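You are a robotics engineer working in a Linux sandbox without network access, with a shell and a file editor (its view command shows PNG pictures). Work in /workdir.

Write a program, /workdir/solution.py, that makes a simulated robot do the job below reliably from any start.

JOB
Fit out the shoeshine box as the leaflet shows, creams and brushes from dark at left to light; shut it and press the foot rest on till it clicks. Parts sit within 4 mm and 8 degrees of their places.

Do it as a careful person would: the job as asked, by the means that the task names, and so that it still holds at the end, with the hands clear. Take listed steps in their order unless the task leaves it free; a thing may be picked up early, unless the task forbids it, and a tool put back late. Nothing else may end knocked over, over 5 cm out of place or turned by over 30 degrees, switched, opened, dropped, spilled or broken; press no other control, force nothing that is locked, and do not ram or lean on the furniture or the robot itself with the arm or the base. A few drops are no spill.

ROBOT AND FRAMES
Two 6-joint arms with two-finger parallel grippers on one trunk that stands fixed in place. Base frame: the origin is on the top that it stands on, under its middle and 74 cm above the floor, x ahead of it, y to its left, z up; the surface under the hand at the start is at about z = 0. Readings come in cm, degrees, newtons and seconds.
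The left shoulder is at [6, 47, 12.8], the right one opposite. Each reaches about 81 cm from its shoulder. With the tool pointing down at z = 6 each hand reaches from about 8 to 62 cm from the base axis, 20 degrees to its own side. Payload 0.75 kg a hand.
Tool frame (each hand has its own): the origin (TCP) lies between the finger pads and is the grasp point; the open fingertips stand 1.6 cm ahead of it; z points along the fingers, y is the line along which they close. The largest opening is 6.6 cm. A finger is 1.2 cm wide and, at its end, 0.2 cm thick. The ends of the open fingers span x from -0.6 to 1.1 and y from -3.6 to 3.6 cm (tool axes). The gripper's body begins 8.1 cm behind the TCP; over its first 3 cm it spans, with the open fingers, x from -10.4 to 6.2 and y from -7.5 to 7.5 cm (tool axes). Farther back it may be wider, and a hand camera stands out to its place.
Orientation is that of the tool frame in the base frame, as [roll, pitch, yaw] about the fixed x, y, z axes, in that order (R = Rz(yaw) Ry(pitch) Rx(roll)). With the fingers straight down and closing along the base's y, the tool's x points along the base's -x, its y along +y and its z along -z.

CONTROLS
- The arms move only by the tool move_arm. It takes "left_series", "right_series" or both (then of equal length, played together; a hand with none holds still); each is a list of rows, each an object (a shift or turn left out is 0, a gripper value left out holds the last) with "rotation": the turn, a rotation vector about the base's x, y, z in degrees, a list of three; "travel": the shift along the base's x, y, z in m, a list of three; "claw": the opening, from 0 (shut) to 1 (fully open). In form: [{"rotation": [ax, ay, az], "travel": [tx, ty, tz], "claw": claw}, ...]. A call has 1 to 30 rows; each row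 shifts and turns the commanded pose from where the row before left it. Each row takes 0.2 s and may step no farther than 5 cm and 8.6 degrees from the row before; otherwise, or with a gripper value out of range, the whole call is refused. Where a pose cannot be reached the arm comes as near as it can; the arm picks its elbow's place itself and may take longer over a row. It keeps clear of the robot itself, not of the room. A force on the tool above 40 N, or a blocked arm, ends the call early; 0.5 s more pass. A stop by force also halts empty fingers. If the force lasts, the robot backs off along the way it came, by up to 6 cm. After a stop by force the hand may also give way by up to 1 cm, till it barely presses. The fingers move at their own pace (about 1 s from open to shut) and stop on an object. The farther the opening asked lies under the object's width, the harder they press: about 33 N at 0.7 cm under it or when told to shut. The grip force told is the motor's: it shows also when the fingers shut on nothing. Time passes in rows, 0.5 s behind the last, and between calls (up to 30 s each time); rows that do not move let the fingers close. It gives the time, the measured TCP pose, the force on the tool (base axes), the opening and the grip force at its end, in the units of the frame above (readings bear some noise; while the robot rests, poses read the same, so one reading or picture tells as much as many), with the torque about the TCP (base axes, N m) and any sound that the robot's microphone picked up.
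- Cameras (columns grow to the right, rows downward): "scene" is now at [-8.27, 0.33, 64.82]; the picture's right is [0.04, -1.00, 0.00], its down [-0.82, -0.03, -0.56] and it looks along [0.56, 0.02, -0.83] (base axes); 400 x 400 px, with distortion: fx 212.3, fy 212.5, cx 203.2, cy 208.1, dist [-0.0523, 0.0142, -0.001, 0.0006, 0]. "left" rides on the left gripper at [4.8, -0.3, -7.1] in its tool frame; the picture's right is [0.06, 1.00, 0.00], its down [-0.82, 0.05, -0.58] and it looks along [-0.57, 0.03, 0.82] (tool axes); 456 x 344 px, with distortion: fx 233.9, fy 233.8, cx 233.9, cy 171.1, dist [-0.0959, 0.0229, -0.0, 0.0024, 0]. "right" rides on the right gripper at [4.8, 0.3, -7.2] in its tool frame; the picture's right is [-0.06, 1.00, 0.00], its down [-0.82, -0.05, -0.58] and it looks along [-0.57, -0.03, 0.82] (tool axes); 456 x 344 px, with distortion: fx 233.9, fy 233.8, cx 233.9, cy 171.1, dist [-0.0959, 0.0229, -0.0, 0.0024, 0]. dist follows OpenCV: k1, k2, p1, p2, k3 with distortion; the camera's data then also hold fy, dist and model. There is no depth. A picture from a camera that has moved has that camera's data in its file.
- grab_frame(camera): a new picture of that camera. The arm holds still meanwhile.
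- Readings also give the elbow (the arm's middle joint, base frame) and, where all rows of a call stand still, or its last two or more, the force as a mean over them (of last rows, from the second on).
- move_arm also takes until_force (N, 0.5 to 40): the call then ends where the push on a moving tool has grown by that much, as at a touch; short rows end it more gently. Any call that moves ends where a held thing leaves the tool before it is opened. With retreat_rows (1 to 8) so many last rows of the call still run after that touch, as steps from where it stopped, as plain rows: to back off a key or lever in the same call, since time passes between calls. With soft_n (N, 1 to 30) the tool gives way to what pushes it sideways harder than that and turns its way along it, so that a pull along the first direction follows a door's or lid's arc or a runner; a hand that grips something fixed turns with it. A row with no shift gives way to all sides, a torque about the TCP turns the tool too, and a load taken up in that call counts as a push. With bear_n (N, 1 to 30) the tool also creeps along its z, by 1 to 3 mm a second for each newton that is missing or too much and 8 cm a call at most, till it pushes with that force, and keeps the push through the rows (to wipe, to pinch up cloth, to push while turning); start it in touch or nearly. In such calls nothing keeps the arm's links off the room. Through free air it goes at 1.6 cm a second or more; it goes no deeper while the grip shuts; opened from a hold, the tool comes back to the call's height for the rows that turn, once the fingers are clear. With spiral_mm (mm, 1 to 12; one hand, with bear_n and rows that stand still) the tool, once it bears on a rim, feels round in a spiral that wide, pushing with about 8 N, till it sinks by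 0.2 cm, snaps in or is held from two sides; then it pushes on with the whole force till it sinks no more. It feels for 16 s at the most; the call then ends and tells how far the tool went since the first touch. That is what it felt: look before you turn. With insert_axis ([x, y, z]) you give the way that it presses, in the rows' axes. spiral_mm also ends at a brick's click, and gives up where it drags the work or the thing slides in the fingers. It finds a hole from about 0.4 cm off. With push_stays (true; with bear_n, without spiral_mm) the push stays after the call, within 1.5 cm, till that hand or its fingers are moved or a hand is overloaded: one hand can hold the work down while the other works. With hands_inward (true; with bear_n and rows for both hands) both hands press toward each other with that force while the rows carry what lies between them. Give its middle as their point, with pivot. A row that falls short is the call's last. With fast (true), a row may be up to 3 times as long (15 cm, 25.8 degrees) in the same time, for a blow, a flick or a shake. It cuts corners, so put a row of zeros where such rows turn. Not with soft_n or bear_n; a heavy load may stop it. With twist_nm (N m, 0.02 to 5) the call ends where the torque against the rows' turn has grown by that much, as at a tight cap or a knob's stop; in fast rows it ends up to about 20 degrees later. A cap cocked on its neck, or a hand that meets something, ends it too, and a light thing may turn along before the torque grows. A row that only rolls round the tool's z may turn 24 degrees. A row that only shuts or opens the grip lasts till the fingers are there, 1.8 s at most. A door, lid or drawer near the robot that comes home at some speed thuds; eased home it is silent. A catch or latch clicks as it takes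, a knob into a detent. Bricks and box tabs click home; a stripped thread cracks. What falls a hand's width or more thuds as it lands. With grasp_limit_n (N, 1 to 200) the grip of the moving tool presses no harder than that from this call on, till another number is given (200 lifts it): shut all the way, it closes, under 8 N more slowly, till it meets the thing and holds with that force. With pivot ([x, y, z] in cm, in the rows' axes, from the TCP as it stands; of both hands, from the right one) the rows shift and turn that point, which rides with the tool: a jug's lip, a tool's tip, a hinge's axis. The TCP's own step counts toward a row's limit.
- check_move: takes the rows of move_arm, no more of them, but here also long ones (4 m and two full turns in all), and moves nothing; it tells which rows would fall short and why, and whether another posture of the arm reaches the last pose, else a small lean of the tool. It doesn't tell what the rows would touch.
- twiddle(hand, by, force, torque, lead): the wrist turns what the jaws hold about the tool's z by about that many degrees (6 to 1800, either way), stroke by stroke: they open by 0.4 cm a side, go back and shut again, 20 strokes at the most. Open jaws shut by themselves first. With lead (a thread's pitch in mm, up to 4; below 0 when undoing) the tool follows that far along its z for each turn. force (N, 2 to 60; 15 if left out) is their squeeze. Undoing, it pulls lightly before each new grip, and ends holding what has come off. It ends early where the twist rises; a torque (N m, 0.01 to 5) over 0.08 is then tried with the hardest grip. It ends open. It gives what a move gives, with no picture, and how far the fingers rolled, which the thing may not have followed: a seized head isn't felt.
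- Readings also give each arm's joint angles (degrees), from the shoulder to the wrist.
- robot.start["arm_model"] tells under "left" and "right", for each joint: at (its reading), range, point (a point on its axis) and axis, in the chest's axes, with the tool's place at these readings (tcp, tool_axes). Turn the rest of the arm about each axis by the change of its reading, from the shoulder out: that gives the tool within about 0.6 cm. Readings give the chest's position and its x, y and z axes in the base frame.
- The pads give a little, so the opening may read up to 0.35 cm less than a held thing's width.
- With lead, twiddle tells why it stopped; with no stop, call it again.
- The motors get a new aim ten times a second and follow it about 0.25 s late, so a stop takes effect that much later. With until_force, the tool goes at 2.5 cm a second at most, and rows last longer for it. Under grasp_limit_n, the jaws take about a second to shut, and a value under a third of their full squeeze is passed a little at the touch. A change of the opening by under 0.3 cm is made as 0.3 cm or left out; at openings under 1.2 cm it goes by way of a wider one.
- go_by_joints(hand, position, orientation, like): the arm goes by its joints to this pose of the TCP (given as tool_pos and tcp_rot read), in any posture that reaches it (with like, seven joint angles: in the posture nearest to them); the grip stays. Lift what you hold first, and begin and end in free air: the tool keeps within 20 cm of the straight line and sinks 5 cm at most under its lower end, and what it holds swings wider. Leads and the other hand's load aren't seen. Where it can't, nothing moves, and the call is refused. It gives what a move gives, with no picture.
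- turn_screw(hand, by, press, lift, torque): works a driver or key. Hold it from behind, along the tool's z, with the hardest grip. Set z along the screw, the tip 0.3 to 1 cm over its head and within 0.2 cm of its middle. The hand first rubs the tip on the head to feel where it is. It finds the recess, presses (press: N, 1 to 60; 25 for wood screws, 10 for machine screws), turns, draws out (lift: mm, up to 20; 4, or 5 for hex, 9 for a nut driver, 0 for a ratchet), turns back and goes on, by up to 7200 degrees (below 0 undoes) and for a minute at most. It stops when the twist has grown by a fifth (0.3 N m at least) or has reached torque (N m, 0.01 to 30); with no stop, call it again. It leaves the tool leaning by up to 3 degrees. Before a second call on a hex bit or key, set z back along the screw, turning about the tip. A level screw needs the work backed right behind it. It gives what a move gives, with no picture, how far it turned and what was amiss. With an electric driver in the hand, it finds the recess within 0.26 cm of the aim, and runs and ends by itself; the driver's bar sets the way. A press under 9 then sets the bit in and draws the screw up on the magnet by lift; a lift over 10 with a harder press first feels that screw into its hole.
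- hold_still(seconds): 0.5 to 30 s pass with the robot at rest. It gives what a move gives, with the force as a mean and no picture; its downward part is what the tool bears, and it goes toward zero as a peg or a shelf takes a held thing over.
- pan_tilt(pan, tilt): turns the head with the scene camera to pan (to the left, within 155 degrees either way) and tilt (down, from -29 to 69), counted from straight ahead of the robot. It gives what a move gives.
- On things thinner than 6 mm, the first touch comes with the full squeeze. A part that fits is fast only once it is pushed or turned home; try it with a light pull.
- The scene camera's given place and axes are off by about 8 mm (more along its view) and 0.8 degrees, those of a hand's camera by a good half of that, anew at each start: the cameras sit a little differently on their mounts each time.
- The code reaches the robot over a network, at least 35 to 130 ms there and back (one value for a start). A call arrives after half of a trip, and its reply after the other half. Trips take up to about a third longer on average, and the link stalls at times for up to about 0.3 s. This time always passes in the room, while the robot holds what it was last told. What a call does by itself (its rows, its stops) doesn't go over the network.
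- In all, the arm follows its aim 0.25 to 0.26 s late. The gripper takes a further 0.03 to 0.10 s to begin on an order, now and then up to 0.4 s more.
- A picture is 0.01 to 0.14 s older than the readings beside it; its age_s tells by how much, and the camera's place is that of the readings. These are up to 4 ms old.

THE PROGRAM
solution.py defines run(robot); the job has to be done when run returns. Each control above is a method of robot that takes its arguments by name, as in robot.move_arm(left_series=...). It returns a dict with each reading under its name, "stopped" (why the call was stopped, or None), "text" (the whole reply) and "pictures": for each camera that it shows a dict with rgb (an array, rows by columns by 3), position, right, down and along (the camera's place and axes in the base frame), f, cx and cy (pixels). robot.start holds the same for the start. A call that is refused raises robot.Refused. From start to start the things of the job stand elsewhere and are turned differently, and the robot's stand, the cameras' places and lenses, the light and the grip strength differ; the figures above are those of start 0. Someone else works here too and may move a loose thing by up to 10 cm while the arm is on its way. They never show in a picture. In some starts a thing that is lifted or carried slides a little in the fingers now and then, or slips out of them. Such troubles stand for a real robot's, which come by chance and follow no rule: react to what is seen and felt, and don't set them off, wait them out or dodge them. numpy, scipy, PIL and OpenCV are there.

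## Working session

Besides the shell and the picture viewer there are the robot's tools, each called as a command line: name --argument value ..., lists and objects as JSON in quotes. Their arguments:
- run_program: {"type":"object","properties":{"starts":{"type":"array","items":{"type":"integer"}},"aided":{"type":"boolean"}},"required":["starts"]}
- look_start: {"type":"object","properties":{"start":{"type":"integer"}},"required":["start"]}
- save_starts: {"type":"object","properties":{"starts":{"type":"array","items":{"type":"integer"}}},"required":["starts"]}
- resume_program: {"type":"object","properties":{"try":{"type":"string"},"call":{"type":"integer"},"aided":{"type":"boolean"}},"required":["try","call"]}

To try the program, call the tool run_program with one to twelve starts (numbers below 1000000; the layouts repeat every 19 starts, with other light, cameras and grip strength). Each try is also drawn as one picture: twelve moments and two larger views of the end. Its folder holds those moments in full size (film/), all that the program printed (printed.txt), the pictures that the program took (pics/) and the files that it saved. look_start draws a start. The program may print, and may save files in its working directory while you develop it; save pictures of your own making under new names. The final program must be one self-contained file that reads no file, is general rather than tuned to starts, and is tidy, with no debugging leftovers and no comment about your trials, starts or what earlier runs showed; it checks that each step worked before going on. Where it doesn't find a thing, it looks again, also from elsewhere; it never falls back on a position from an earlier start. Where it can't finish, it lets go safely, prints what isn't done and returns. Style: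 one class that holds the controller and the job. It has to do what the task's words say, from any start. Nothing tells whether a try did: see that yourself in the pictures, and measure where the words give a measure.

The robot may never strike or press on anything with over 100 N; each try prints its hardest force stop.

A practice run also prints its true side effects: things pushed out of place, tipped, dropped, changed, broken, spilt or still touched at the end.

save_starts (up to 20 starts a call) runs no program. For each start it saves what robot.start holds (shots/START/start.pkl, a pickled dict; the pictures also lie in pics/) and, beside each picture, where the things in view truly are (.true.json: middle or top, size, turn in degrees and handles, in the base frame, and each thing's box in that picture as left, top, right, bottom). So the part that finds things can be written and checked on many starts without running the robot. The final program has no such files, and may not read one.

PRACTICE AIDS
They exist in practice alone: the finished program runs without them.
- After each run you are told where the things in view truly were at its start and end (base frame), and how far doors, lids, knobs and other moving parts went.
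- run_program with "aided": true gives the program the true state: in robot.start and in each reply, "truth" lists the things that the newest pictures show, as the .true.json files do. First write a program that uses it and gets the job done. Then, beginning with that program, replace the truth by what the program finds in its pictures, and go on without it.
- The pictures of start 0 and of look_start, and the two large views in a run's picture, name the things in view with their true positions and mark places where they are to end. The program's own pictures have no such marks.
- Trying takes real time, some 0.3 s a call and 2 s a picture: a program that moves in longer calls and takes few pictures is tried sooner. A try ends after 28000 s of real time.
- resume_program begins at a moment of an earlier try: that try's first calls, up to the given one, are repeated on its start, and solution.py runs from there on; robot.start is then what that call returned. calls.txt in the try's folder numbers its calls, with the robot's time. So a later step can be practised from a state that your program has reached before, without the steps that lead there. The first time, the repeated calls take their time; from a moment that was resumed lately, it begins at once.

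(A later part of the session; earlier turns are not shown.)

View /workdir/pics/m.png

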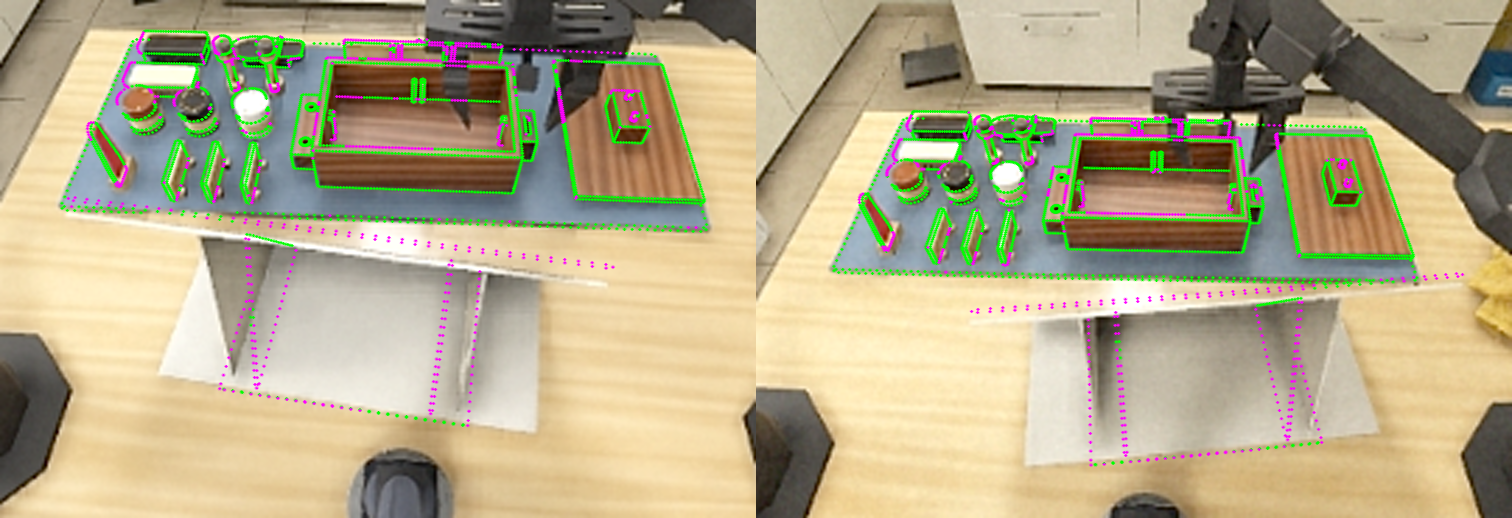

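```bash
cd /workdir; ls -la . src dev runs | head -120
```

```text
.:
total 48
drwxr-xr-x  8 agent agent 4096 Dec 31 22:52 .
drwxr-xr-x 22 root  root  4096 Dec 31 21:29 ..
drwxr-xr-x  2 agent agent 4096 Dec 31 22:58 dev
drwxr-xr-x  2 agent agent 4096 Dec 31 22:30 pics
drwxr-xr-x 18 agent agent 4096 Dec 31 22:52 runs
drwxr-xr-x 21 agent agent 4096 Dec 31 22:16 shots
-rw-r--r--  1 agent agent 7674 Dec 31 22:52 solution.py
drwxr-xr-x  2 agent agent 4096 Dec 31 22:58 src
drwxr-xr-x  3 agent agent 4096 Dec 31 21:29 start0

dev:
total 168
drwxr-xr-x 2 agent agent  4096 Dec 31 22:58 .
drwxr-xr-x 8 agent agent  4096 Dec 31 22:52 ..
-rw-r--r-- 1 agent agent  1186 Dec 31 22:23 V.txt
-rw-r--r-- 1 agent agent 26672 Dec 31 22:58 _all.py
-rw-r--r-- 1 agent agent  1719 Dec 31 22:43 e1.py
-rw-r--r-- 1 agent agent  1310 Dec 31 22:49 exp_head.py
-rw-r--r-- 1 agent agent  1118 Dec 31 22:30 f1.py
-rw-r--r-- 1 agent agent  1328 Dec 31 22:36 f2.py
-rw-r--r-- 1 agent agent  1006 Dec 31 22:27 g1.py
-rw-r--r-- 1 agent agent  3421 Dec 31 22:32 g2.py
-rw-r--r-- 1 agent agent  3093 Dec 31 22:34 g3.pkl
-rw-r--r-- 1 agent agent  5259 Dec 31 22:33 g3.py
-rw-r--r-- 1 agent agent  3459 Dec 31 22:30 head.py
-rw-r--r-- 1 agent agent   468 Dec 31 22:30 j1.py
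-rw-r--r-- 1 agent agent  1754 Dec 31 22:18 kin.py
-rw-r--r-- 1 agent agent  1398 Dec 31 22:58 lib.py
-rw-r--r-- 1 agent agent   899 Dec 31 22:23 mont.py
-rw-r--r-- 1 agent agent  1181 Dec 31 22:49 plot.py
-rw-r--r-- 1 agent agent  1313 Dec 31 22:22 rect.py
-rw-r--r-- 1 agent agent   756 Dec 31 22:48 s1.py
-rw-r--r-- 1 agent agent  1168 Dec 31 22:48 s2.py
-rw-r--r-- 1 agent agent   403 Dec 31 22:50 s3.py
-rw-r--r-- 1 agent agent   668 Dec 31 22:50 s4.py
-rw-r--r-- 1 agent agent   741 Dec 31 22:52 s5.py
-rw-r--r-- 1 agent agent   567 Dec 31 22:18 t1.py
-rw-r--r-- 1 agent agent   812 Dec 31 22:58 t2.py
-rw-r--r-- 1 agent agent   663 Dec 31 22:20 v2.py
-rw-r--r-- 1 agent agent  1036 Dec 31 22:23 v3.py
-rw-r--r-- 1 agent agent   356 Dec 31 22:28 v4.py
-rw-r--r-- 1 agent agent  1754 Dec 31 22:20 view.py
-rw-r--r-- 1 agent agent  9204 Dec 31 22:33 vis.py
-rw-r--r-- 1 agent agent   345 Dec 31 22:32 z1.py
-rw-r--r-- 1 agent agent   744 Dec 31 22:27 zoom.py

runs:
total 72
drwxr-xr-x 18 agent agent 4096 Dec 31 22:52 .
drwxr-xr-x  8 agent agent 4096 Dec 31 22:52 ..
drwxr-xr-x  3 agent agent 4096 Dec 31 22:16 002_start1
drwxr-xr-x  4 agent agent 4096 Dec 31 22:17 003_start0
drwxr-xr-x  4 agent agent 4096 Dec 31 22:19 004_start0
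drwxr-xr-x  4 agent agent 4096 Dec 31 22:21 005_start0
drwxr-xr-x  4 agent agent 4096 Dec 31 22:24 006_start0
drwxr-xr-x  4 agent agent 4096 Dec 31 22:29 007_start0
drwxr-xr-x  4 agent agent 4096 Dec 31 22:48 008_start0
drwxr-xr-x  4 agent agent 4096 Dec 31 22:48 008_start1
drwxr-xr-x  4 agent agent 4096 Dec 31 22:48 008_start2
drwxr-xr-x  4 agent agent 4096 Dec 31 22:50 009_start0
drwxr-xr-x  4 agent agent 4096 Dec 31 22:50 009_start1
drwxr-xr-x  4 agent agent 4096 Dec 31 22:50 009_start2
drwxr-xr-x  4 agent agent 4096 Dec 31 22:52 010_start3
drwxr-xr-x  4 agent agent 4096 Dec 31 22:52 010_start4
drwxr-xr-x  4 agent agent 4096 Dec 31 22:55 011_start2
drwxr-xr-x  4 agent agent 4096 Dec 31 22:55 011_start5

src:
total 40
drwxr-xr-x 2 agent agent  4096 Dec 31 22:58 .
drwxr-xr-x 8 agent agent  4096 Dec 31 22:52 ..
-rw-r--r-- 1 agent agent  4450 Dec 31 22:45 a_geo.py
-rw-r--r-- 1 agent agent 10372 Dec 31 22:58 b_model.py
-rw-r--r-- 1 agent agent 11850 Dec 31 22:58 c_vision.py
```

```bash
cd /workdir; cat src/a_geo.py src/b_model.py
```

```text
"""Fit out the shoeshine box with two arms.

Lengths are in cm and angles in degrees; poses are 4 x 4 matrices. One Kalman
filter holds the poses of all things and the errors of the arms and cameras.
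It is fed by fitting the edges of small solid models to the pictures. Grasps,
hand-overs and paths are searched against the same models.
"""
from functools import lru_cache
from types import SimpleNamespace

import cv2
import numpy as np
from scipy.spatial import ConvexHull
from scipy.spatial.transform import Rotation

HANDS = ("left", "right")
OTHER = {"left": "right", "right": "left"}
X, Y, Z = np.eye(3)


# ---------------------------------------------------------------- geometry

def pose(rotation=np.eye(3), position=(0, 0, 0)):
    rotation, position = np.asarray(rotation, float), np.asarray(position, float)
    T = np.zeros(np.broadcast_shapes(rotation.shape[:-2], position.shape[:-1]) + (4, 4))
    T[..., :3, :3], T[..., :3, 3], T[..., 3, 3] = rotation, position, 1
    return T


def turn(axis, degrees):
    """Rotation matrices about the coordinate axis 0, 1 or 2."""
    angle = np.radians(degrees)
    R = np.zeros(np.shape(angle) + (3, 3))
    i, j = (axis + 1) % 3, (axis + 2) % 3
    R[..., axis, axis] = 1
    R[..., i, i] = R[..., j, j] = np.cos(angle)
    R[..., j, i], R[..., i, j] = np.sin(angle), -np.sin(angle)
    return R


def at(x=0.0, y=0.0, z=0.0, yaw=0.0):
    return pose(turn(2, yaw), (x, y, z))


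def inv(T):
    R = np.swapaxes(T[..., :3, :3], -1, -2)
    return pose(R, -(R @ T[..., :3, 3:])[..., 0])


def apply(T, points):
    return points @ np.swapaxes(T[..., :3, :3], -1, -2) + T[..., None, :3, 3]


def shifted(T, step):
    return pose(position=step) @ T


def motion(v):
    """The pose of a small motion: a shift and a rotation vector."""
    return pose(Rotation.from_rotvec(v[3:], degrees=True).as_matrix(), v[:3])


def twist(T):
    return np.r_[T[:3, 3], Rotation.from_matrix(T[:3, :3]).as_rotvec(degrees=True)]


def adjoint(T):
    """Carries small motions from the frame T to the frame that T is given in."""
    R, A = T[:3, :3], np.zeros((6, 6))
    A[:3, :3] = A[3:, 3:] = R
    A[:3, 3:] = np.radians(np.cross(T[:3, 3], R.T).T)
    return A


def unit(v):
    return v / np.maximum(norm(v), 1e-9)[..., None]


def norm(v):
    return np.linalg.norm(v, axis=-1)


def angle_between(a, b):
    return np.degrees(np.arccos(np.clip((unit(a) * unit(b)).sum(-1), -1, 1)))


# -------------------------------------------------------------- kinematics

CRANK = 11.23  # the elbow sits this far ahead of the upper arm's beam


def arm_geometry(model, chest):
    """Link lengths and joint ranges; the listed third joint does not move."""
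    points, moving = np.array(model["point"]), [0, 1, 3, 4, 5, 6]
    return SimpleNamespace(
        shoulder=points[1] + chest, upper=norm(points[3] - points[1]),
        fore=norm(points[5] - points[3]), hand=norm(model["tcp"] - points[5]),
        low=np.array(model["range"])[moving, 0], high=np.array(model["range"])[moving, 1])


def links(arm, q):
    """Poses of the upper arm, the forearm and the tool for joint angles q."""
    R1 = turn(2, q[..., 0]) @ turn(1, q[..., 1])
    R2 = R1 @ turn(1, q[..., 2] - 90)
    R3 = R2 @ turn(0, q[..., 3]) @ turn(1, q[..., 4]) @ turn(0, q[..., 5]) @ turn(1, 90)
    elbow = arm.shoulder + arm.upper * R1 @ turn(1, CRANK)[:, 2]
    tip = elbow + arm.fore * R2[..., 0] + arm.hand * R3[..., 2]
    return pose(R1, arm.shoulder), pose(R2, elbow), pose(R3, tip)


def solve(arm, T):
    """Joint angles for tool poses, with the elbow up and the wrist bent down."""
    wrist = T[..., :3, 3] - arm.hand * T[..., :3, 2] - arm.shoulder
    azimuth = np.degrees(np.arctan2(wrist[..., 1], wrist[..., 0]))
    cosine = (norm(wrist) ** 2 - arm.upper ** 2 - arm.fore ** 2) / (2 * arm.upper * arm.fore)
    bend = np.arccos(np.clip(cosine, -1, 1))
    slope = (np.arctan2(norm(wrist[..., :2]), wrist[..., 2])
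             - np.arctan2(arm.fore * np.sin(bend), arm.upper + arm.fore * np.cos(bend)))
    shoulder, elbow = np.degrees(slope) - CRANK, np.degrees(bend) + CRANK
    forearm = turn(2, azimuth) @ turn(1, shoulder + elbow - 90)
    M = np.swapaxes(forearm, -1, -2) @ T[..., :3, :3] @ turn(1, -90)
    hand = (np.arctan2(M[..., 1, 0], -M[..., 2, 0]), np.arccos(np.clip(M[..., 0, 0], -1, 1)),
            np.arctan2(M[..., 0, 1], M[..., 0, 2]))
    return np.stack([azimuth, shoulder, elbow, *np.degrees(hand)], -1)


# ------------------------------------------------------------ solid models

(BLUE, TABLE, WOOD, PALE, BLACK, BROWN, WHITE, CREAM, GREY, RED, ORANGE, BRASS,
 CARD, ROBOT) = range(14)
UNKNOWN = -1
BOARD_TOP = 0.9


def solid(corners, colour, form="hull", step=0.4):
    """A convex body: its planes, and samples of its edges with both face normals."""
    corners = np.array(corners, float)
    hull = ConvexHull(corners)
    planes, face = np.unique(np.round(hull.equations, 5) + 0.0, axis=0, return_inverse=True)
    normals, samples = planes[face.ravel(), :3], []
    for i, (triangle, neighbours) in enumerate(zip(hull.simplices, hull.neighbors)):
        for k, j in enumerate(neighbours):
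            if j > i and normals[i] @ normals[j] < 0.9999:
                a, b = corners[np.delete(triangle, k)]
                count = max(1, round(norm(b - a) / step))
                samples += [(a + (b - a) * (n + 0.5) / count, unit(b - a), normals[i], normals[j])
                            for n in range(count)]
    low, high = corners.min(0), corners.max(0)
    return SimpleNamespace(planes=planes, samples=np.array(samples), colour=colour, form=form,
                           centre=(low + high) / 2, half=(high - low) / 2,
                           radius=norm(corners - (low + high) / 2).max())


def span(a):
    return (-a, a) if np.isscalar(a) else a


def block(x, y, z, colour, step=0.4):
    corners = [(a, b, c) for a in span(x) for b in span(y) for c in span(z)]
    return solid(corners, colour, "block", step)


def drum(radius, z, colour, x=0.0, y=0.0, bevel=0.0):
    rings = [(radius, z[0]), (radius, z[1] - bevel), (radius - bevel, z[1])]
    corners = [(x + r * np.cos(a), y + r * np.sin(a), h)
               for a in np.radians(range(0, 360, 15)) for r, h in rings]
    return solid(corners, colour, "drum")


def shape(solids, painted=()):
    """A rigid body of several solids; painted ones are seen but have no bulk."""
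    low = np.min([s.centre - s.half for s in solids], 0)
    high = np.max([s.centre + s.half for s in solids], 0)
    seen = [*solids, *painted]
    return SimpleNamespace(solids=solids, seen=seen, samples=np.vstack([s.samples for s in seen]),
                           centre=(low + high) / 2, half=(high - low) / 2)


def ribs(x, y, z, along):
    """The two ribs of a groove for a divider that runs along x or y."""
    sides = (np.array([-0.85, -0.35]), np.array([0.35, 0.85]))
    if along == "x":
        return [block(x, y + side, z, PALE) for side in sides]
    return [block(x + side, y, z, PALE) for side in sides]


def box_shape():
    z, rib = (0.8, 7.4), (0.8, 4.8)
    return shape(
        [block(8.4, 12.9, (0, 0.8), WOOD), block((-8.4, -7.5), 12.9, z, WOOD),
         block((7.5, 8.4), 12.9, z, WOOD), block(7.5, (-12.9, -12), z, WOOD),
         block(7.5, (12, 12.9), z, WOOD), block(2.8, (-15.9, -12.9), (0, 4), WOOD),
         block(5.5, (12.9, 16.5), (0, 3), WOOD),
         *ribs(0, (-12, -11.3), rib, "y"), *ribs(0, (11.3, 12), rib, "y"),
         *ribs((6.8, 7.5), 0, rib, "x"), *ribs((-7.5, -6.8), 4, rib, "x"),
         *ribs((-7.5, -6.8), -4, rib, "x")],
        [block(1.6, (-15.15, -14.55), (3.9, 4.01), BLACK),
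         *(drum(0.65, (2.9, 3.01), BLACK, x, 14.9) for x in (-3.2, 3.2))])


def jar_shape(colour):
    return shape([drum(2.27, (0, 0.9), colour), drum(2.27, (0.9, 3.0), PALE),
                  drum(2.27, (3.0, 3.7), colour), drum(2.35, (3.7, 5.2), colour, bevel=0.1)])


def brush_shape(colour, bristles):
    back = [(a * x, b * y, z) for a in (-1, 1) for b in (-1, 1)
            for x, y, z in ((2, 4.8, 2.2), (1.8, 5, 2.2), (2, 4.8, 3.2), (1.8, 5, 3.2),
                            (1.8, 4.8, 3.4))]
    return shape([solid(back, colour, "block"), block(1.7, 4.6, (0, 2.2), bristles)])


def foot_shape():
    outline = ((1.2, -5.65), (1.76, -5.1), (2.55, 2.4), (1.94, 4.56), (0.63, 5.65))
    plate = [(s * x, y, z) for s in (-1, 1) for x, y in outline for z in (1.6, 2.1)]
    return shape([block(2, (-3.6, 3.35), (0, 1.6), GREY), solid(plate, GREY),
                  block(1.9, (-2.25, -1.75), (2.1, 2.7), GREY)])


def horn_shape():
    outline = ((1.5, 0), (1.5, 2.9), (0.89, 9.9), (0.38, 10.5))
    return shape([solid([(s * x, y, z) for s in (-1, 1) for y in (-0.2, 0.2)
                         for x, z in outline], RED)])


def leaflet_shape():
    sheet = [(x + d, y, z) for x, z in ((9.3, 0), (-4.2, 26.5)) for y in (-21, 21) for d in (0, 0.3)]
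    struts = [[(x, y + d, z) for x, z in ((9, 0.3), (-9, 0.3), (0, 17.5)) for d in (-0.15, 0.15)]
              for y in (-9.5, 9.5)]
    return shape([solid(sheet, CARD, step=1), block((-9.65, 9.3), 13.5, (0, 0.3), CARD, step=1),
                  *(solid(strut, CARD, step=1) for strut in struts)])


def divider_stand(at_y):
    return shape([block(x, (y - 0.5, y + 0.5), (0, 1.1), PALE)
                  for x in ((-1.02, -0.35), (0.35, 1.02)) for y in (-at_y, at_y)])


SHAPES = {
    "table": shape([block((-12, 69), 72, (-3, 0), TABLE, step=50)]),
    "board": shape([block(16.5, 42.15, (0, BOARD_TOP), BLUE, step=1)]),
    "leaflet": leaflet_shape(),
    "box": box_shape(),
    "lid": shape([block(8.4, 12.9, (0.55, 1.25), WOOD), block(7.4, 11.9, (0, 0.55), WOOD),
                  block(2, 3.45, (1.25, 4.45), WOOD),
                  *(drum(0.37, (4.45, 5.5), BRASS, 0, y, 0.1) for y in (-2, 2))]),
    "long divider": shape([block(0.3, 11.9, (0, 4), PALE), *ribs((0.3, 1), 0, (0, 3.9), "x"),
                           *ribs((-1, -0.3), 4, (0, 3.9), "x"),
                           *ribs((-1, -0.3), -4, (0, 3.9), "x")]),
    "short divider": shape([block(0.3, 3.5, (0, 4), PALE)]),
    "black cream": jar_shape(BLACK),
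    "brown cream": jar_shape(BROWN),
    "white cream": jar_shape(WHITE),
    "black brush": brush_shape(BLACK, BLACK),
    "cream brush": brush_shape(CREAM, PALE),
    "foot rest": foot_shape(),
    "dauber": shape([drum(0.58, (0, 6.2), ORANGE), drum(1.25, (6.2, 7.55), ORANGE),
                     drum(1.18, (7.55, 9.1), GREY, bevel=0.25)]),
    "shoe horn": horn_shape(),
}
STANDS = {
    "long divider": divider_stand(9.5),
    "short divider": divider_stand(2.5),
    "dauber": shape([drum(1.3, (0, 2), PALE)]),
    "shoe horn": shape([block(2.3, 1, (0, 2.1), PALE)]),
}

# Sections of a finger: z, the range in x, and the range in y from the pad outward.
FINGER = np.array([(1.6, -0.5, 0.9, 0.0, 0.2), (-4.4, -2.4, 2.6, 0.0, 2.1), (-8.1, -2.4, 2.6, 0.0, 2.1)])
PALM = (((-2, 2), (-7.5, 7.5), (-10.3, -8.1)), ((-10.4, -2), (-2.4, 2.4), (-13, -8.3)),
        ((2, 6.2), (-1.6, 1.6), (-11, -8.3)), ((-3, 3), (-3, 3), (-22, -10.3)))
UPPER_ARM = (((-2.3, 2.3), (-3, 3), (5, 32.3)), ((2.3, 8.5), (-3, 3), (27.7, 32.3)))
FOREARM = (((0, 30), (-2.7, 2.7), (-2.5, 2.5)),)


@lru_cache(maxsize=64)
def hand_shape(width, grown=0.0):
    """The gripper at an opening, in the tool frame."""
    sections = FINGER + grown * np.array([1, -1, 1, -1, 1])
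    fingers = [solid([(x, side * (width / 2 + y), z) for z, *s in sections
                      for x in s[:2] for y in s[2:]], ROBOT) for side in (-1, 1)]
    return shape(fingers + link_shape(PALM, 3 * grown).solids)


@lru_cache(maxsize=16)
def link_shape(blocks, grown=0.0):
    return shape([block(*(np.add(side, (-grown, grown)) for side in sides), ROBOT, step=50)
                  for sides in blocks])


def filling(blocks):
    """Balls (x, y, z, radius) that fill some blocks."""
    balls = []
    for low, high in np.swapaxes(np.array(blocks, float), 1, 2):
        radius = (high - low).min() / 2
        axes = [np.linspace(a + radius, b - radius, int((b - a) / radius / 1.3 + 0.3))
                if b - a > 2.6 * radius else [(a + b) / 2] for a, b in zip(low, high)]
        balls += [(x, y, z, 1.15 * radius) for x in axes[0] for y in axes[1] for z in axes[2]]
    return np.array(balls)


def finger_balls():
    """Balls along the finger on the +y side, its pad at y = 0."""
    balls = []
    for z in (1.5, 1.1, 0.6, 0.1, -0.5, -1.1, -1.8, -2.6, -3.5, -4.5, -5.8, -7.1):
        x0, x1, _, y1 = (np.interp(-z, -FINGER[:, 0], column) for column in FINGER[:, 1:].T)
        radius = y1 / 2
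        balls += [(x, radius, z, radius) for x in np.linspace(x0 + radius, x1 - radius, 3)]
        balls += [(x, y1 - 0.1, z, 0.1) for x in (x0 + 0.1, x1 - 0.1)]
    return np.array(balls)


FINGER_BALLS, PALM_BALLS = finger_balls(), filling(PALM)
UPPER_BALLS, FORE_BALLS = filling(UPPER_ARM), filling(FOREARM)


def hand_balls(width):
    """Centres (one set for each opening given) and radii of the gripper's balls."""
    finger = FINGER_BALLS[:, :3] + np.asarray(width)[..., None, None] / 2 * Y
    palm = np.broadcast_to(PALM_BALLS[:, :3], finger.shape[:-2] + (len(PALM_BALLS), 3))
    return (np.concatenate([finger, finger * (1, -1, 1), palm], -2),
            np.r_[FINGER_BALLS[:, 3], FINGER_BALLS[:, 3], PALM_BALLS[:, 3]])


def distance(body, points):
    """Signed distance of points from a solid."""
    if body.form == "hull":
        return (points @ body.planes[:, :3].T + body.planes[:, 3]).max(-1)
    d = np.abs(points - body.centre) - body.half
    if body.form == "drum":
        d = np.c_[norm(points[:, :2] - body.centre[:2]) - body.half[0], d[:, 2]]
    return norm(np.maximum(d, 0)) + np.minimum(d.max(-1), 0)


def clearance(obstacles, centres, radii=0.0, limit=3.0):
    """Room, up to limit, between balls and a list of (shape, pose)."""
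    points = centres.reshape(-1, 3)
    radii = np.broadcast_to(radii, centres.shape[:-1]).ravel()
    room = np.full(len(points), limit)
    columns, reach = np.ascontiguousarray(points.T), radii + limit
    for body, T in obstacles:
        centre, half = apply(T, body.centre)[0], np.abs(T[:3, :3]) @ body.half
        near = np.nonzero(np.abs(columns[2] - centre[2]) < half[2] + reach)[0]
        for k in (1, 0):
            near = near[np.abs(columns[k, near] - centre[k]) < half[k] + reach[near]]
        local, size, far = (points[near] - T[:3, 3]) @ T[:3, :3], radii[near], reach[near]
        for part in body.solids if len(near) else ():
            k = part.half.argmin()
            close = np.nonzero(np.abs(local[:, k] - part.centre[k]) < part.half[k] + far)[0]
            gap = distance(part, local[close]) - size[close]
            room[near[close]] = np.minimum(room[near[close]], gap)
    return room.reshape(centres.shape[:-1])
```

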